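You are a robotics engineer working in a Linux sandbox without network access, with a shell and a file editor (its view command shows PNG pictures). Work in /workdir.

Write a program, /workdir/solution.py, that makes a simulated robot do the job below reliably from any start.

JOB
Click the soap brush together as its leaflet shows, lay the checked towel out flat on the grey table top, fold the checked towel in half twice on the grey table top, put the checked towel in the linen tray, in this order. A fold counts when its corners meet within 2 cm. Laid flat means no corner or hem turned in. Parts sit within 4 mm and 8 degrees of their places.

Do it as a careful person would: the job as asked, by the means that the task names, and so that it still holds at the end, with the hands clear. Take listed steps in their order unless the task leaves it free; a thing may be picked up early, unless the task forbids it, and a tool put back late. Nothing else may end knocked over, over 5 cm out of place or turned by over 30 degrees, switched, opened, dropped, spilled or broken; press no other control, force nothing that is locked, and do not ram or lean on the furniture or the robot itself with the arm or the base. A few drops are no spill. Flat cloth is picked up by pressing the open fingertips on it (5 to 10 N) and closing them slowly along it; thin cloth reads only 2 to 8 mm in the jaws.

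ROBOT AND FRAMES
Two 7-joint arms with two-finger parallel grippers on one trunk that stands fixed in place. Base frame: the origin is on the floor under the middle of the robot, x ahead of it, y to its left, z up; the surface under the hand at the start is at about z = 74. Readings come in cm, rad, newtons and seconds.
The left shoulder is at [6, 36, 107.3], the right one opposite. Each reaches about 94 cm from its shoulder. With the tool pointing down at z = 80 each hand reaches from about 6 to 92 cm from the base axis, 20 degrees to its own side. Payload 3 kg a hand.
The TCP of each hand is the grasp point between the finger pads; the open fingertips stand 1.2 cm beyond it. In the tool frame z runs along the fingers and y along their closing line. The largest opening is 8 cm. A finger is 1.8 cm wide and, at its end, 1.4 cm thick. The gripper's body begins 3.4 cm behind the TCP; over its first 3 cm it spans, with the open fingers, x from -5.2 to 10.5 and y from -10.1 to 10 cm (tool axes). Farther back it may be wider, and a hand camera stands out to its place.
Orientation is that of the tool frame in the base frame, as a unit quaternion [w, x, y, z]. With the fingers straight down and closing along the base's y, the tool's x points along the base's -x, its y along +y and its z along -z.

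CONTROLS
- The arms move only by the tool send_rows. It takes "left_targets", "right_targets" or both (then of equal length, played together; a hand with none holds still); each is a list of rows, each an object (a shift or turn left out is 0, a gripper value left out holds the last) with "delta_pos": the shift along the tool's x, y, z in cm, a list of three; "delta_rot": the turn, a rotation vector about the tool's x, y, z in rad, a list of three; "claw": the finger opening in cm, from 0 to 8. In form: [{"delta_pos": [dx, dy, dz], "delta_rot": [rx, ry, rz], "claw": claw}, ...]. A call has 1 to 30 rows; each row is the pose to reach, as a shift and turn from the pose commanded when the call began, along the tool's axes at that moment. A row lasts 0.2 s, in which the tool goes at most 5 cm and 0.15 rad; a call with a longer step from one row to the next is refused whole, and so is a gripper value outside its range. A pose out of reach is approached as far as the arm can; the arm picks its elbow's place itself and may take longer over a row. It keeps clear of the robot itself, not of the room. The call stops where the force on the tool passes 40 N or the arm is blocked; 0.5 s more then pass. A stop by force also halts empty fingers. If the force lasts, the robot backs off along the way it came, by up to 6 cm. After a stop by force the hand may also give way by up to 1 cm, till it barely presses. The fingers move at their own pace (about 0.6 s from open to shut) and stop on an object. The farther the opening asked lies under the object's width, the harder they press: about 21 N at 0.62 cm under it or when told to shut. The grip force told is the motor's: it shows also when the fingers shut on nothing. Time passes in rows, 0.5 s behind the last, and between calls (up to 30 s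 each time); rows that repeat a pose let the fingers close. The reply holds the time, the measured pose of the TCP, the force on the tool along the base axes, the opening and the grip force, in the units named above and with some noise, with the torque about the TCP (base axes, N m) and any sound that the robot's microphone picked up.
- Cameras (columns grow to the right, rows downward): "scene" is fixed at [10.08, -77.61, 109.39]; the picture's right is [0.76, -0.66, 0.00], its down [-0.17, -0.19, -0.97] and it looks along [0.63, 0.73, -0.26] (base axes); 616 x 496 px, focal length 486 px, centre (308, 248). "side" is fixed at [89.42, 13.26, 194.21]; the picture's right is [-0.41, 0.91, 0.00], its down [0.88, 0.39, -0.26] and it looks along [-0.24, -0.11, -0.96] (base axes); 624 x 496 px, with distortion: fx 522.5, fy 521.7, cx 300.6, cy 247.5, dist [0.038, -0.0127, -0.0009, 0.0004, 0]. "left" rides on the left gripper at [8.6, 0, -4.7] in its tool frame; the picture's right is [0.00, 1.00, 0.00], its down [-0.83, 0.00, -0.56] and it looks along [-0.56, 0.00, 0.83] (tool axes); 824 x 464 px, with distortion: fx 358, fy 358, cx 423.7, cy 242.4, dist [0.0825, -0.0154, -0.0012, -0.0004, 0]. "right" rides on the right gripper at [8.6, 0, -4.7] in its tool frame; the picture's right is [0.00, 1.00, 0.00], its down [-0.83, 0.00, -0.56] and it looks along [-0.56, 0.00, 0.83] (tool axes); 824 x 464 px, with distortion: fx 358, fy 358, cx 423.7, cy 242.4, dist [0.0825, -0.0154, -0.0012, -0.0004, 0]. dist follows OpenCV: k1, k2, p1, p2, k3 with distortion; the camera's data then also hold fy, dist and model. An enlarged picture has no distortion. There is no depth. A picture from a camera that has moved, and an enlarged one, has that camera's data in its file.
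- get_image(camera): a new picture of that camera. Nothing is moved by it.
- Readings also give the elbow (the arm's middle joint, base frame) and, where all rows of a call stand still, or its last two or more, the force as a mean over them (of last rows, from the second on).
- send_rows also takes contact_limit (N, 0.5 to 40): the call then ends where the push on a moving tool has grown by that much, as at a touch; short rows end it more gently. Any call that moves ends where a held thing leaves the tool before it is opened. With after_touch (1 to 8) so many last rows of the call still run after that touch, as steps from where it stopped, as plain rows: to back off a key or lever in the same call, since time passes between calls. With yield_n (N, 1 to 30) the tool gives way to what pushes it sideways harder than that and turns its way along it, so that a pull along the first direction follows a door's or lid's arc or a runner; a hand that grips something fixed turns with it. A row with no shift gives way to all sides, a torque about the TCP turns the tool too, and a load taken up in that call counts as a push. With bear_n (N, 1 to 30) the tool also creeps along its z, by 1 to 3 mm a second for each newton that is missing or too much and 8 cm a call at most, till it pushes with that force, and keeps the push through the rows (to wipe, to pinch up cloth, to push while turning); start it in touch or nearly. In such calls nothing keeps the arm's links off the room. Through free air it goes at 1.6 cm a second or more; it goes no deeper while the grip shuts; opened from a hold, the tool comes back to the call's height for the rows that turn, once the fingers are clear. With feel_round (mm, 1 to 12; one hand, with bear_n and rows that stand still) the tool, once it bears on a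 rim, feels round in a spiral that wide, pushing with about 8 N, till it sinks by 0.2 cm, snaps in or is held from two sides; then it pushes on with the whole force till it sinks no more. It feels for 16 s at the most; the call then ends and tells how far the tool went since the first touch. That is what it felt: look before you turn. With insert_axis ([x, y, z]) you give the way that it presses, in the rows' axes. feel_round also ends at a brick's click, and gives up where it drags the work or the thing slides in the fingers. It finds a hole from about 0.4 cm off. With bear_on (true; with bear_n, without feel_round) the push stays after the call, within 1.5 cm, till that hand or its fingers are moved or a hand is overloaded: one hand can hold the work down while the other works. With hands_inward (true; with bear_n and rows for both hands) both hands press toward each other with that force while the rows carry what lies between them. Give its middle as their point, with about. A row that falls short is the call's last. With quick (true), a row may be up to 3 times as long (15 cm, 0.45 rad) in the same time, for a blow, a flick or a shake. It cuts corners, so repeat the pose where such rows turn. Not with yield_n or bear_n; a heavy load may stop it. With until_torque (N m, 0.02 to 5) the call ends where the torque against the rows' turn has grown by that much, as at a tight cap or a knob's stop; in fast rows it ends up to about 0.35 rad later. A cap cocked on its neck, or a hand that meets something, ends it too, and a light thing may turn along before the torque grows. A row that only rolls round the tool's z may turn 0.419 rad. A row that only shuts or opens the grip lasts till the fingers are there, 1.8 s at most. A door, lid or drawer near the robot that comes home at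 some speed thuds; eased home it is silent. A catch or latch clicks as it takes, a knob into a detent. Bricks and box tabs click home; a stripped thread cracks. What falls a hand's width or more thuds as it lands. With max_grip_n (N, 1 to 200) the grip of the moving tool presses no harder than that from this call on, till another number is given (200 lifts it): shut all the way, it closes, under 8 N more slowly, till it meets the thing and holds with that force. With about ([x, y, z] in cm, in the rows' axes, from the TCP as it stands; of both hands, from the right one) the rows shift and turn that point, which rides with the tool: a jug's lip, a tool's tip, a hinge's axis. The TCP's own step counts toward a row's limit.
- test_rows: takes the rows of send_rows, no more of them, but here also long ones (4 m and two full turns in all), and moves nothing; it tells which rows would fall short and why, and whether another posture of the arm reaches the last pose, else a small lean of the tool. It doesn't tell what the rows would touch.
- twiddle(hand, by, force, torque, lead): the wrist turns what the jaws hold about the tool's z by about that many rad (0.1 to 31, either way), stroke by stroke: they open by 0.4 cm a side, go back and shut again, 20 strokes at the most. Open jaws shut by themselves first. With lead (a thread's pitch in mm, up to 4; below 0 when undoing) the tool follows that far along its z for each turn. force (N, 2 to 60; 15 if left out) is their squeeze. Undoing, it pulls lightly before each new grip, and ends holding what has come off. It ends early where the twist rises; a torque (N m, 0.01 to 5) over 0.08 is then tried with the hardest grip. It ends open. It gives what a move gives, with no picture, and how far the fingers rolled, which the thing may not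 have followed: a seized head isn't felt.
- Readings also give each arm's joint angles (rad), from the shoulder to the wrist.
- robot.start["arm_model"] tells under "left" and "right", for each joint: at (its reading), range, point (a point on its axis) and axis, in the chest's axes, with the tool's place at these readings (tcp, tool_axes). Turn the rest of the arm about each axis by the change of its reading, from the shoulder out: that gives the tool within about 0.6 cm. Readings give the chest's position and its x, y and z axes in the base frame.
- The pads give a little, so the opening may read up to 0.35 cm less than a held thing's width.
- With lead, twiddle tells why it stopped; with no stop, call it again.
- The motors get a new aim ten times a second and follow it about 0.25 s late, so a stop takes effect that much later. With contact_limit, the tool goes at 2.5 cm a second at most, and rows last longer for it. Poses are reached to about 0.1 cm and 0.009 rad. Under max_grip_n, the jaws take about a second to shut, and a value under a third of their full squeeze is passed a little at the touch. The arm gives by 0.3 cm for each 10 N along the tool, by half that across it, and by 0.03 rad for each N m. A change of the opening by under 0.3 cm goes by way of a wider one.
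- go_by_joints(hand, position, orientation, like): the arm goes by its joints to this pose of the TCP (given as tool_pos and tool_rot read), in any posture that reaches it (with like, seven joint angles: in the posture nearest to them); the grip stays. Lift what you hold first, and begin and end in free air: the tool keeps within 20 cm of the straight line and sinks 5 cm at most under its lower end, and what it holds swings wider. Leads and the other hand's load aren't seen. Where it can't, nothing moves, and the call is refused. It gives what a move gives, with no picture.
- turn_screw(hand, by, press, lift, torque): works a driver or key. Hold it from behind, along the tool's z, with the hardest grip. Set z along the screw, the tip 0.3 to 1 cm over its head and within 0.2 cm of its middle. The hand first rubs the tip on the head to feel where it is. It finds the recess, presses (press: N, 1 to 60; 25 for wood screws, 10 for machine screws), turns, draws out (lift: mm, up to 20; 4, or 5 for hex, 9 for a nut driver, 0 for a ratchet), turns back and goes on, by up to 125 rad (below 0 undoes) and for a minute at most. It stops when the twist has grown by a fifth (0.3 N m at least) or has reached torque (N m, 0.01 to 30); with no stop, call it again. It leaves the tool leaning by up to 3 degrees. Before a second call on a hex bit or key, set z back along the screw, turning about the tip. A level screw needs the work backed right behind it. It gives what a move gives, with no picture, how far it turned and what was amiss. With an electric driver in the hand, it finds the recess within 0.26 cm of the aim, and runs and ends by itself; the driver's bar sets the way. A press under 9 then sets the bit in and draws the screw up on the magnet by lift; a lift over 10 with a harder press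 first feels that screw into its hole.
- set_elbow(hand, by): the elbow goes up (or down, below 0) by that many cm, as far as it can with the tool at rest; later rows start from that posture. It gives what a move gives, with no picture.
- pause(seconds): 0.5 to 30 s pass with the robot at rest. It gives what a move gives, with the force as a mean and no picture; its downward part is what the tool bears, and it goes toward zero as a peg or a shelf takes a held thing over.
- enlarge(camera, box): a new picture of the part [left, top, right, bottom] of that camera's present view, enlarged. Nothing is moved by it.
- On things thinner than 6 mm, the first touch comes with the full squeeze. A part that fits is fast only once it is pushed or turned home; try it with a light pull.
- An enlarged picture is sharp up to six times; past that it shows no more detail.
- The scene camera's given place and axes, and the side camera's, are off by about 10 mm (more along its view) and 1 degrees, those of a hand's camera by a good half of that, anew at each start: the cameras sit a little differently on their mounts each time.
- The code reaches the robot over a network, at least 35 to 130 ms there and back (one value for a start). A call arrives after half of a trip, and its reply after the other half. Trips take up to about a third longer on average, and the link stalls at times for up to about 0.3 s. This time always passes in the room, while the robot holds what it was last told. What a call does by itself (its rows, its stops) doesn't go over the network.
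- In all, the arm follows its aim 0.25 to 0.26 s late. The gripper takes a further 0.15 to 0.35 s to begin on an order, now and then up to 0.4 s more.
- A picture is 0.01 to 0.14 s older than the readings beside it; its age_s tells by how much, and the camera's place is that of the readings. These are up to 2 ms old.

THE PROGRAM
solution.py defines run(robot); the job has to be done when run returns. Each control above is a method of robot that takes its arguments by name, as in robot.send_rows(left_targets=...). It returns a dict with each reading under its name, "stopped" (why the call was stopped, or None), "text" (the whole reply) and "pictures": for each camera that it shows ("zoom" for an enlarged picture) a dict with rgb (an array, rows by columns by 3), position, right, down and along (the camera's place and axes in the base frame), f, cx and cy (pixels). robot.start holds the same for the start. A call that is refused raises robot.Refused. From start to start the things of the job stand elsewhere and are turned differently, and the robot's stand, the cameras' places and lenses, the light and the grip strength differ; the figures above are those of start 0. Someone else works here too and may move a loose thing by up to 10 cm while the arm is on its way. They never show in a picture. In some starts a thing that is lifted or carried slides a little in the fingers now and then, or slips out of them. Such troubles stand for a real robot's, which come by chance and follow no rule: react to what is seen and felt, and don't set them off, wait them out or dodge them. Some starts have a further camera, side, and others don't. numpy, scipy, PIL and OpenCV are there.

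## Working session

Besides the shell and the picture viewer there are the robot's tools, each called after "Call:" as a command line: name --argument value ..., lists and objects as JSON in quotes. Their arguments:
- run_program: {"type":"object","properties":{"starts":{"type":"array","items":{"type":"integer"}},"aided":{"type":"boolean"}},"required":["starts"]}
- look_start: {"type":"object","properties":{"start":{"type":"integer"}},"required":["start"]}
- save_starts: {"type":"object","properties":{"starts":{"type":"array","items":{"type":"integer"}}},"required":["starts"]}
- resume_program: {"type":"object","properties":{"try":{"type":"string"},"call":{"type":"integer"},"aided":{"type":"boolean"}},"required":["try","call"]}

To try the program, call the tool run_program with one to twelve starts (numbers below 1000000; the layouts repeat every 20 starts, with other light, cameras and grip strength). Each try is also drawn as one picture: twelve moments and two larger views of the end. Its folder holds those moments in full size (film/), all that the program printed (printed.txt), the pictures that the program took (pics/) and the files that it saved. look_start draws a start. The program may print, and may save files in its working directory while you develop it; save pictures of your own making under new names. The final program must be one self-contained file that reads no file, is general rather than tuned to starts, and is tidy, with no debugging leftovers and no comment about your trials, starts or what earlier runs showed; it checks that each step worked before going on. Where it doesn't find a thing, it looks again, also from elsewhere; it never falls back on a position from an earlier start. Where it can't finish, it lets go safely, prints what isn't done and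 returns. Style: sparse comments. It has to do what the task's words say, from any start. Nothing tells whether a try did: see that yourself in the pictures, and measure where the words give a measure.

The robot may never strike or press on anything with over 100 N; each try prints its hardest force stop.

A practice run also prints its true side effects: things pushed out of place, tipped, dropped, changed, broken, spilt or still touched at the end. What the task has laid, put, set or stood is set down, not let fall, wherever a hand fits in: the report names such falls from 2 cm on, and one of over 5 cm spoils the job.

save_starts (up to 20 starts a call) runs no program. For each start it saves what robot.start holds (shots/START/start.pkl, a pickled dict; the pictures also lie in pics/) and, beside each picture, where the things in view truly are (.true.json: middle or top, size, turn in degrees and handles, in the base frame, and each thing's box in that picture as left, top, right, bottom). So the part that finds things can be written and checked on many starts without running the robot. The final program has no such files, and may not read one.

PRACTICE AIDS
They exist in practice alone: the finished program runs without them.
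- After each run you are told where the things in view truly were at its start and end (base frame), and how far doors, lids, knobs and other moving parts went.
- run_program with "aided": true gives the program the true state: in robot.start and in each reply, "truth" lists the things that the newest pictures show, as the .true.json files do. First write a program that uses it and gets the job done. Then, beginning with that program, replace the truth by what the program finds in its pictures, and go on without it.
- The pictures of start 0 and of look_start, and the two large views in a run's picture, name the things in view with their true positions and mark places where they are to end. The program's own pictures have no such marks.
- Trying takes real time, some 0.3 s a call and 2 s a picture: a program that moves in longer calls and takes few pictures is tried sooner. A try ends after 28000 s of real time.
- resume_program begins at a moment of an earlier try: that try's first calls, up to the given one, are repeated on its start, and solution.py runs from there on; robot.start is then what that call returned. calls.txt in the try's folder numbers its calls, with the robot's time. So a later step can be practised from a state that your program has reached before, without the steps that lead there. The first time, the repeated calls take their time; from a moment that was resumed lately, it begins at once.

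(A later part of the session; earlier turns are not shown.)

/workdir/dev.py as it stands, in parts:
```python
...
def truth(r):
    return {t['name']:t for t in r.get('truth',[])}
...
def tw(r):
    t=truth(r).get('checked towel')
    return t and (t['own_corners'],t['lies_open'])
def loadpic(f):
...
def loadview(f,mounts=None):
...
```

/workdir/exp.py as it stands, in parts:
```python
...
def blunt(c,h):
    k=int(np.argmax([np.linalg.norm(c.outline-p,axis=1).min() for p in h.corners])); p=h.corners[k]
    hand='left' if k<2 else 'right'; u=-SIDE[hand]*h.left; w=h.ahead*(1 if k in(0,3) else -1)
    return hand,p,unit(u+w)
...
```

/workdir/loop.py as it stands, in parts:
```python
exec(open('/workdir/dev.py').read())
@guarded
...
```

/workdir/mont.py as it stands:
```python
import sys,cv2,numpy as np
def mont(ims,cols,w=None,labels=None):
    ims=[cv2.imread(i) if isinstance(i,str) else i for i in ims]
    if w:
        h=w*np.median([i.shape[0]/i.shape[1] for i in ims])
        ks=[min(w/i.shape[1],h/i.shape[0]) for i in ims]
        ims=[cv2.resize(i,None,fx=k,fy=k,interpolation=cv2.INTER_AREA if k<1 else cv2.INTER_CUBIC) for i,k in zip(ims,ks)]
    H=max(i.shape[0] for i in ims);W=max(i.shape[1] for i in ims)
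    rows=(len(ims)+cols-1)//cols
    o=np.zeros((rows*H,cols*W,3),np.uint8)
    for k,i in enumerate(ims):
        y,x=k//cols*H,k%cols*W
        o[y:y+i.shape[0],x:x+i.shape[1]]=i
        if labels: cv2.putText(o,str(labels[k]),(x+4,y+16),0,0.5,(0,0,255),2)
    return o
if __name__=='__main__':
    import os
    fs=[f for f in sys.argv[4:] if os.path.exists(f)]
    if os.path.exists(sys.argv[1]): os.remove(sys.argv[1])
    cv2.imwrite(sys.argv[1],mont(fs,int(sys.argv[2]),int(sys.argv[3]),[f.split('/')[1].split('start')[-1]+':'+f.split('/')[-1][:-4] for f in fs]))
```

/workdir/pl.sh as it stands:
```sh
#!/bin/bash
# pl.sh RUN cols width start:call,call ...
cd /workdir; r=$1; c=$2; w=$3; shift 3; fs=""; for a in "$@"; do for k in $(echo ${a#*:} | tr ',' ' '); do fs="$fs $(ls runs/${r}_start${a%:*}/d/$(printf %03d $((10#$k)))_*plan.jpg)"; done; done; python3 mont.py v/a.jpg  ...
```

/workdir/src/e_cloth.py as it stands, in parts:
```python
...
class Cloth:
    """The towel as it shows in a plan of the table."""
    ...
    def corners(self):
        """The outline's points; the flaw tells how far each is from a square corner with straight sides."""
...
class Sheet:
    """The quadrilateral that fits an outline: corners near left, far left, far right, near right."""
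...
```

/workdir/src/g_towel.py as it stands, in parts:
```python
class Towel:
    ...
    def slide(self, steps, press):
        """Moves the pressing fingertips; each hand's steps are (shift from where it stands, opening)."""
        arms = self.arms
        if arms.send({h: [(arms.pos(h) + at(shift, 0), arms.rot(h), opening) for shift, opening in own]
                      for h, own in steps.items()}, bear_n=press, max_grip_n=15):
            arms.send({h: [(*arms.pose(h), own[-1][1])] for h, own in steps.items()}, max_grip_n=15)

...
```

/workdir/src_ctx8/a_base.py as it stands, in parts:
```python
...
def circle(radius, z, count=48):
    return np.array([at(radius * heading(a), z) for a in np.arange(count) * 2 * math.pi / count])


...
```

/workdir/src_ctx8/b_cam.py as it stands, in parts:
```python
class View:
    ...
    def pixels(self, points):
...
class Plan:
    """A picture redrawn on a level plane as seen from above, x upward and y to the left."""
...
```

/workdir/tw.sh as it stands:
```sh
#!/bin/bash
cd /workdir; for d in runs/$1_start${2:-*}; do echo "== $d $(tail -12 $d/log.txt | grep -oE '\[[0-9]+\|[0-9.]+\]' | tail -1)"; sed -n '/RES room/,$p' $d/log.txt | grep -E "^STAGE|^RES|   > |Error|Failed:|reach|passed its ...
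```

View /workdir/v/a.jpg

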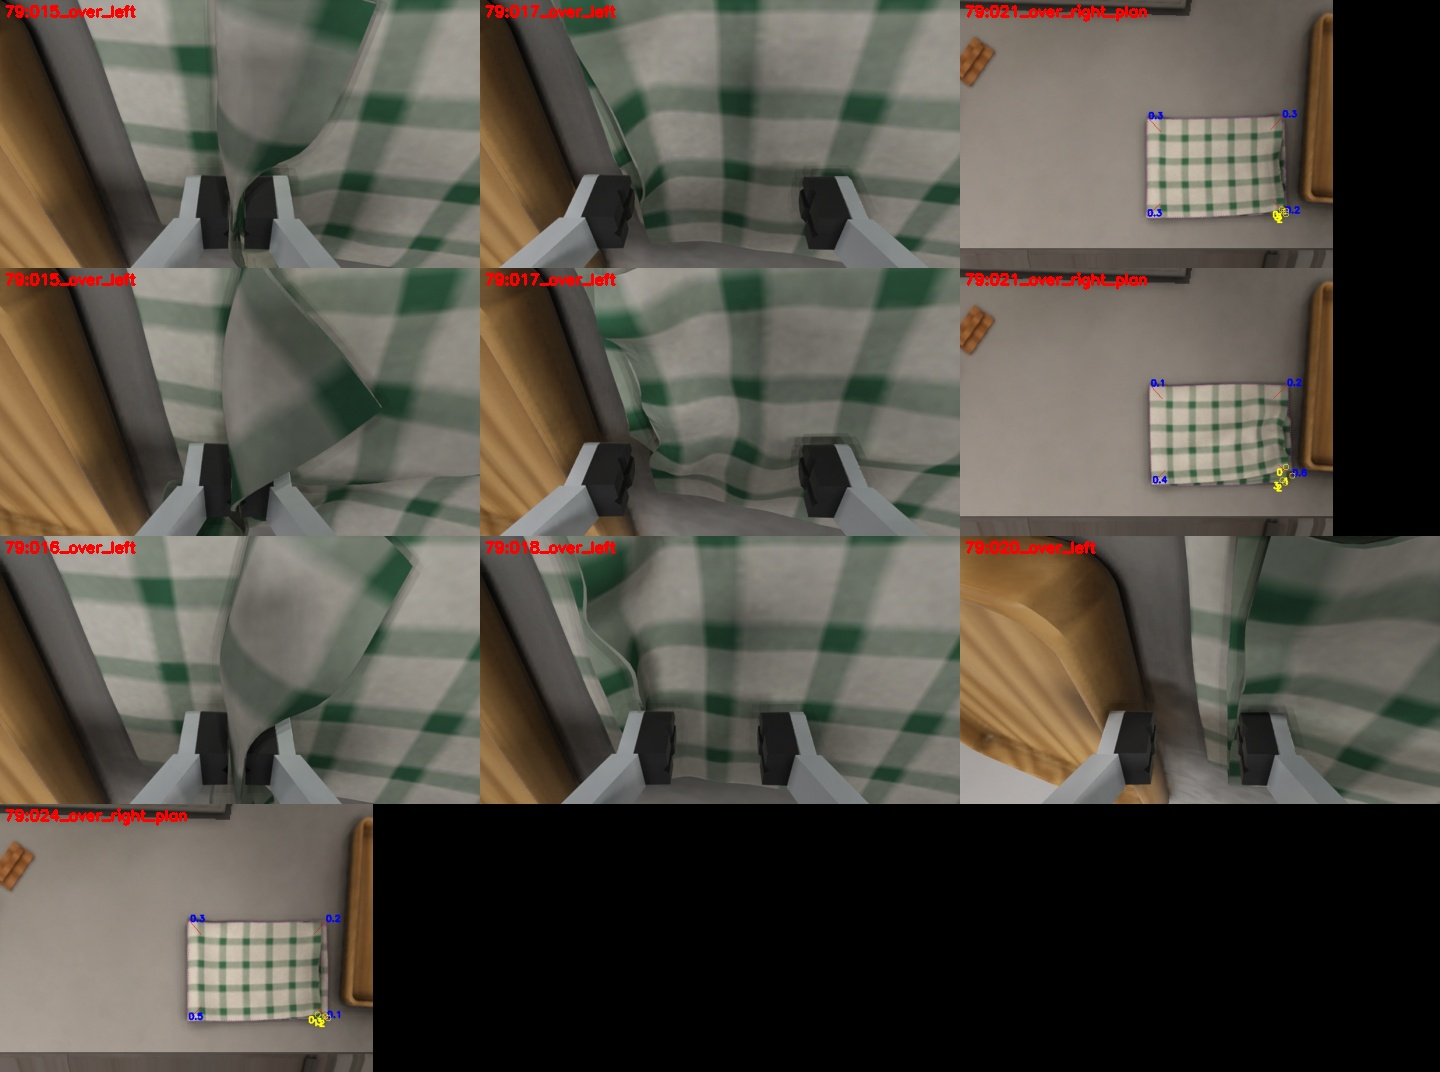

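```bash
cd /workdir && for s in 85 87 97; do ./tw.sh 102 $s | grep -B1 PAIRS | grep -v "^--" | cut -c1-125; done
```

```text
 S 0 @263 mid[-2 3] L[47 46.7] W[33.4 33.5] r0.8 b1.1 a1.008 open 0.98;l 0.23 r 0.25;273 unwind;
 S 1 @278 mid[-5 -0] L[47.2 47.2] W[16.6 16.7] r0.7 b0.7 a0.506 open 0.5 PAIRS [0.1 0.4] [-0.2 3.4];fold -0.7 5 3.5 0.6;shut 
 S 0 @385 mid[-1 -2] L[45.8 46.7] W[33.3 33 ] r0.8 b0.7 a0.996 open 0.98;l 0.25 r 0.19;
 S 1 @399 mid[-5 -0] L[47.3 47.6] W[16.6 16.7] r0.7 b0.4 a0.509 open 0.5 PAIRS [0.4 0 ] [-1.1 -2.1];fold -0.7 5 3.5 0.6;shut 
 S 0 @573 mid[-0 1] L[46.7 47.5] W[33.3 33.1] r0.9 b1.1 a1.008 open 0.98;l 0.26 r 0.27;
 S 1 @587 mid[-5 0] L[47.7 47.4] W[16.8 16.6] r0.5 b0.6 a0.512 open 0.5 PAIRS [ 0.5 -0.2] [-1 -2.6];fold -0.7 5 3.5 0.6;shut 
 S 0 @232 mid[-1 1] L[46.7 47.4] W[33 33.1] r0.7 b0.8 a1.007 open 0.99;l 0.26 r 0.26;
 S 1 @246 mid[-5 -0] L[47.4 46.9] W[16.9 17 ] r1.0 b0.7 a0.513 open 0.51 PAIRS [0 0.2] [-0.1 -0.4];fold -0.7 5 3.5 0.6;shut 1
 S 0 @428 mid[-1 2] L[46.2 46.8] W[33.2 32 ] r1.0 b0.7 a0.982 open 0.96;l 0.27 r 0.25;
 S 1 @442 mid[-5 -0] L[47.7 47.4] W[16.9 16.6] r0.9 b0.6 a0.510 open 0.51 PAIRS [-0.6 3.2] [-0.1 0.2];fold -0.7 5 3.5 0.6;shu
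 S 0 @665 mid[-0 -1] L[47 46.8] W[33 32.2] r1.1 b1.0 a0.981 open 0.95;l 0.23 r 0.32;
 S 1 @676 mid[-4 0] L[48.1 47.7] W[16.4 15.2] r1.4 b1.0 a0.493 open 0.49 PAIRS [-0.2 3.9] [-0.5 2.3];fold -0.7 5 3.5 0.6;shut
 S 0 @392 mid[-1 -1] L[46.6 47.1] W[32.7 33.3] r0.6 b0.6 a1.000 open 0.97;l 0.22 r 0.27;
 S 1 @406 mid[-5 -0] L[47.6 47.4] W[16.7 16.9] r0.9 b0.4 a0.511 open 0.5 PAIRS [0 0.3] [0.3 1.2];fold -0.7 5 3.5 0.6;shut 0.5
 S 0 @478 mid[ 0 -3] L[46.9 46.5] W[32.7 33.4] r0.8 b1.0 a0.999 open 0.97;l 0.26 r 0.24;
 S 1 @492 mid[-5 -0] L[47.6 47 ] W[16.7 16.9] r1.1 b0.4 a0.509 open 0.51 PAIRS [1.3 2 ] [0.3 0.6];fold -0.7 5 3.5 0.6;shut 0.
 S 0 @574 mid[-1 1] L[46.8 45.7] W[32.8 32.3] r0.9 b1.1 a0.979 open 0.95;l 0.27 r 0.26;
 S -1 @588 mid[-5 0] L[47.3 46.8] W[16.9 17.9] r1.9 b1.0 a0.520 open 0.51 PAIRS [3.9 0.7] [-0.5 -0.5];l 0.0;LOST the pinch di
 S -1 @602 mid[-6 0] L[46.6 46.9] W[16.8 17.9] r1.4 b0.7 a0.519 open 0.5 PAIRS [4.1 0.7] [-0.5 -0.5];l 0.38;hang l 45.85;c[ -
```

```bash
cd /workdir && ./pl.sh 102 4 480 85:263,278,385,399 87:428,442,665,676 97:478,492 85:573,587
```

```text
(no output)
```

View /workdir/v/a.jpg

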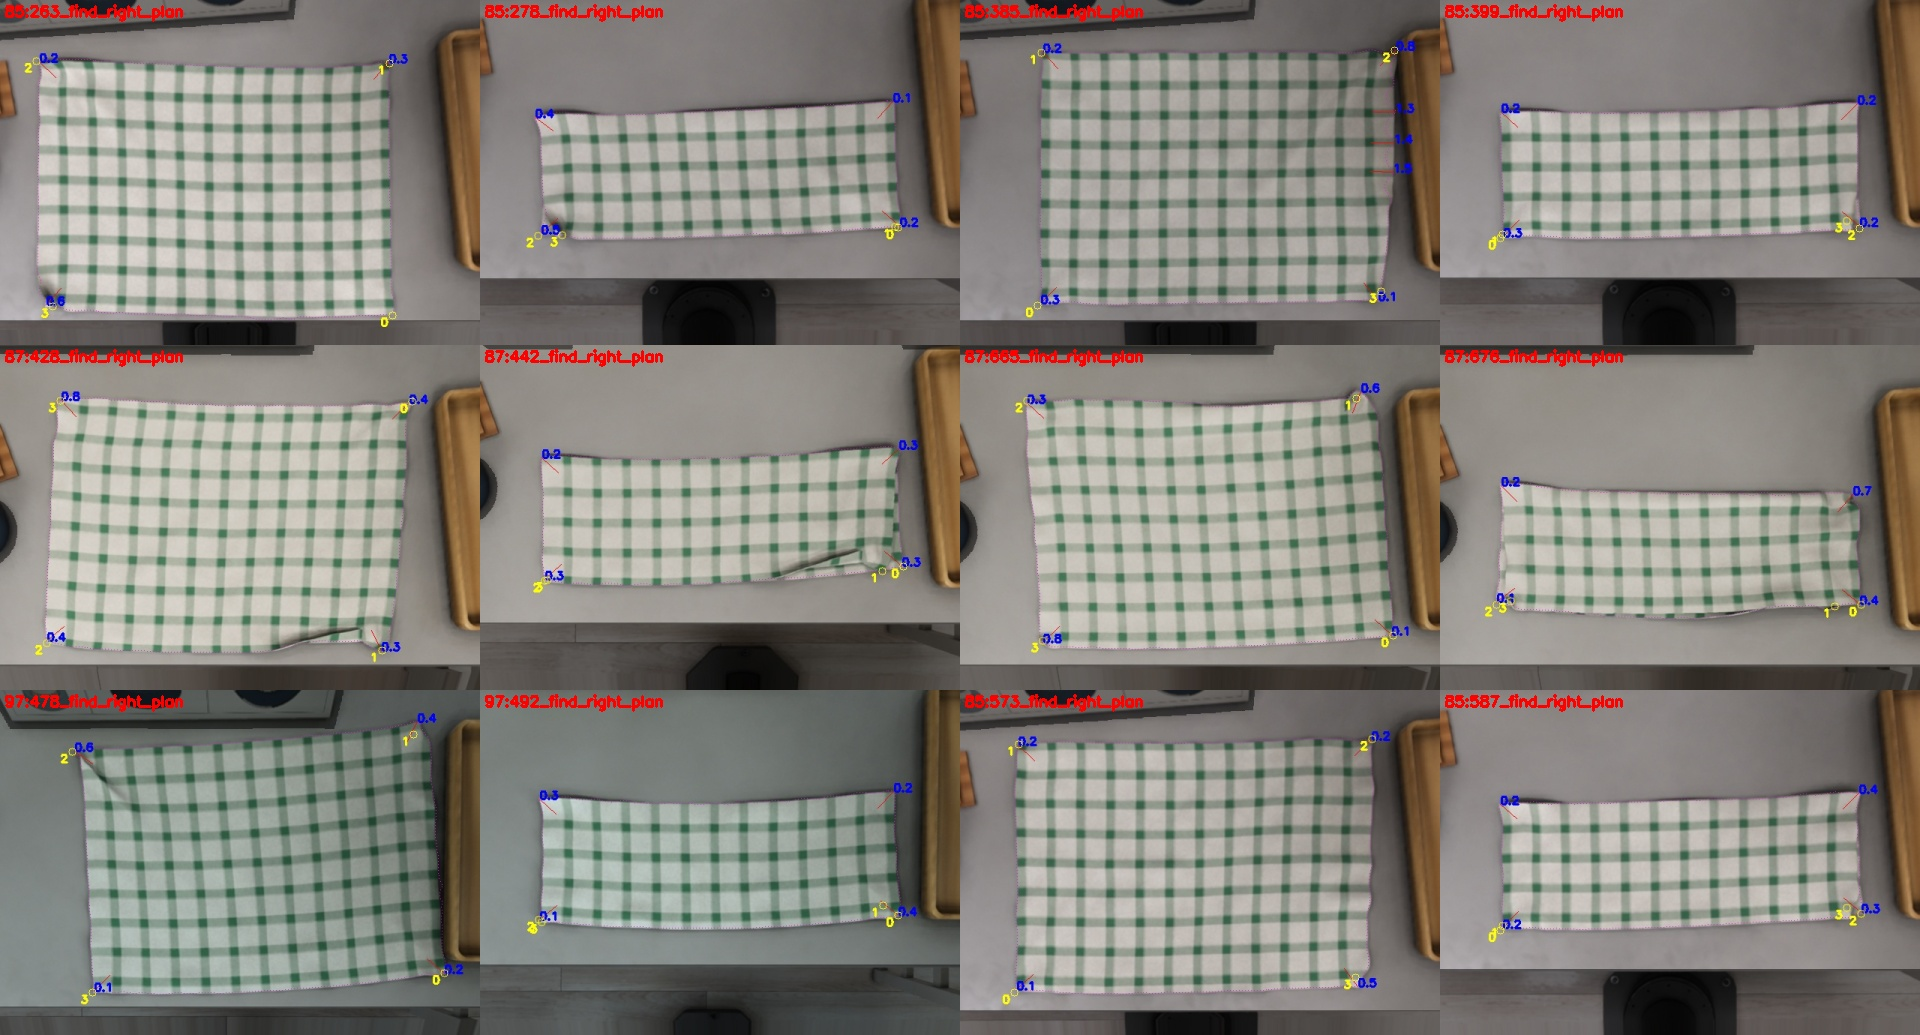

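```bash
cd /workdir && cat > corn.py <<'EOF'
"""corn.py RUN cols start:call,call ... -> crops of the bluntest corner (or k after slash)"""
import sys,glob
exec(open('/workdir/dev.py').read())
ims=[]
for a in sys.argv[3:]:
    s,cs=a.split(':')
    for c in cs.split(','):
        c,_,k=c.partition('/')
        f=glob.glob(f'runs/{sys.argv[1]}_start{s}/d/{int(c):03d}_*.png')[0]; v=loadview(f,pickle.load(open(f'cache/m{s}.pkl','rb')))
        C=np.array(v.truth['checked towel']['own_corners']); cl=Cloth(Plan(v,C.mean(0)[:2],(19,27),74.2)); h=Sheet(cl.outline)
        k=int(k) if k else h.blunt.argmax(); p=h.corners[k]; i=np.linalg.norm(C[:,:2]-p,axis=1).argmin(); m=p+2.5*np.sign(h.middle-p)
        g=np.stack(np.meshgrid(np.linspace(5,-5,240),np.linspace(5,-5,240),indexing='ij'),-1)+m
        im=cv2.remap(v.rgb,v.pixels(np.dstack([g,np.full((240,240),74.2)])).astype(np.float32),None,cv2.INTER_CUBIC)[:,:,::-1].copy()
        q=(m+5-v.slide(C[i],74.2))*24; cv2.circle(im,(int(q[1]),int(q[0])),3,(0,0,255),1)
        cv2.putText(im,f'{s}:{c} c{i} z{C[i,2]-74:.1f} b{h.blunt[k]:.1f}',(2,14),0,0.5,(0,0,255),1); ims.append(im)
n=int(sys.argv[2]); ims+=[ims[0]*0]*(-len(ims)%n)
cv2.imwrite('v/a.jpg',np.vstack([np.hstack(ims[i:i+n]) for i in range(0,len(ims),n)]))
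EOF
for s in 88 91 96; do ./tw.sh 102 $s | grep -E "open 0.9[3-9]" | sed -E 's/^ S -1 @([0-9]+).*/\1/' | tr '\n' ',' ; echo; done; ./tw.sh 102 88 | sed -n 3,7p | cut -c1-250
```

```text
194,201,210,245,252,261,296,303,312,385,437,446,478,484,542,552,623,661,725,
300,307,310,322,328,500,542,551,601,613,620,
210,216,223,235,241,273,282,295,429,435,459,466,475,485,516,525,539,549,562,575,599,605,612,622,
 S -1 @110 open 0.24;l 0.32;hang l 49.15;c[ 4 -12] 0.4;r 0.29;hang r 50.35;c[-9 10] 0.29;l 0.18;hang l 49.15;c[ 11 -13] 0.66;r 0.36;hang r 47.2;c[ 1 15] 0.28;l 0.27;hang l 56.8;c[ 5 -10] 0.85;r 0.32;span 55.55;weave r 37;c[10 -8] 0.23;r 0.3;span 42.0
 S -1 @194 mid[-1 0] L[46.5 43.7] W[32.5 31.8] r2.4 b1.3 a0.946 open 0.93;smooth;
 S -1 @201 mid[-0 0] L[46.4 46.9] W[32.5 32.9] r1.4 b1.6 a0.987 open 0.97;skim 1 1.62 1;skim 3 1.52 -2;
 S -1 @210 mid[-3 -3] L[47.3 46.7] W[32.9 32.6] r1.2 b1.5 a0.986 open 0.98;l 0.29;hang l 54.85;c[ 6 -11] 0.83;r 0.29;span 53.11;weave r 33;c[ 9 -9] 0.37;r 0.28;span 40.33;
 S -1 @245 mid[-1 1] L[46.5 43.9] W[32.6 32.2] r1.7 b1.4 a0.955 open 0.94;smooth;
```

```bash
cd /workdir && python3 corn.py 102 8 88:201/1,210/1,201/3,210/3,252,261,303,312,385,446,484,552,661 91:300,307,328,551 96:210,216,223,235,241,282,435,475,549,612 81:332,344 84:604,645 2>&1 | tail -3; ./tw.sh 102 81 | grep -E "open 0.9[3-9]" | cut -c1-12 | tr -d '\n'; ./tw.sh 102 84 | grep -E "open 0.9[7-9]" | cut -c1-12| tr -d '\n'
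```

```text
    q=(m+5-v.slide(C[i],74.2))*24; cv2.circle(im,(int(q[1]),int(q[0])),3,(0,0,255),1)
       ~~~^~~~~~~~~~~~~~~~~~~
ValueError: operands could not be broadcast together with shapes (2,) (3,) 
 S 0 @147 mi S -1 @341 m S -1 @353 m S -1 @359 m S -1 @369 m S -1 @379 m S -1 @409 m S 0 @152 mi S 0 @360 mi S -1 @483 m S -1 @502 m S 0 @508 mi S -1 @598 m S -1 @608 m S -1 @639 m S -1 @645 m S -1 @678 m
```

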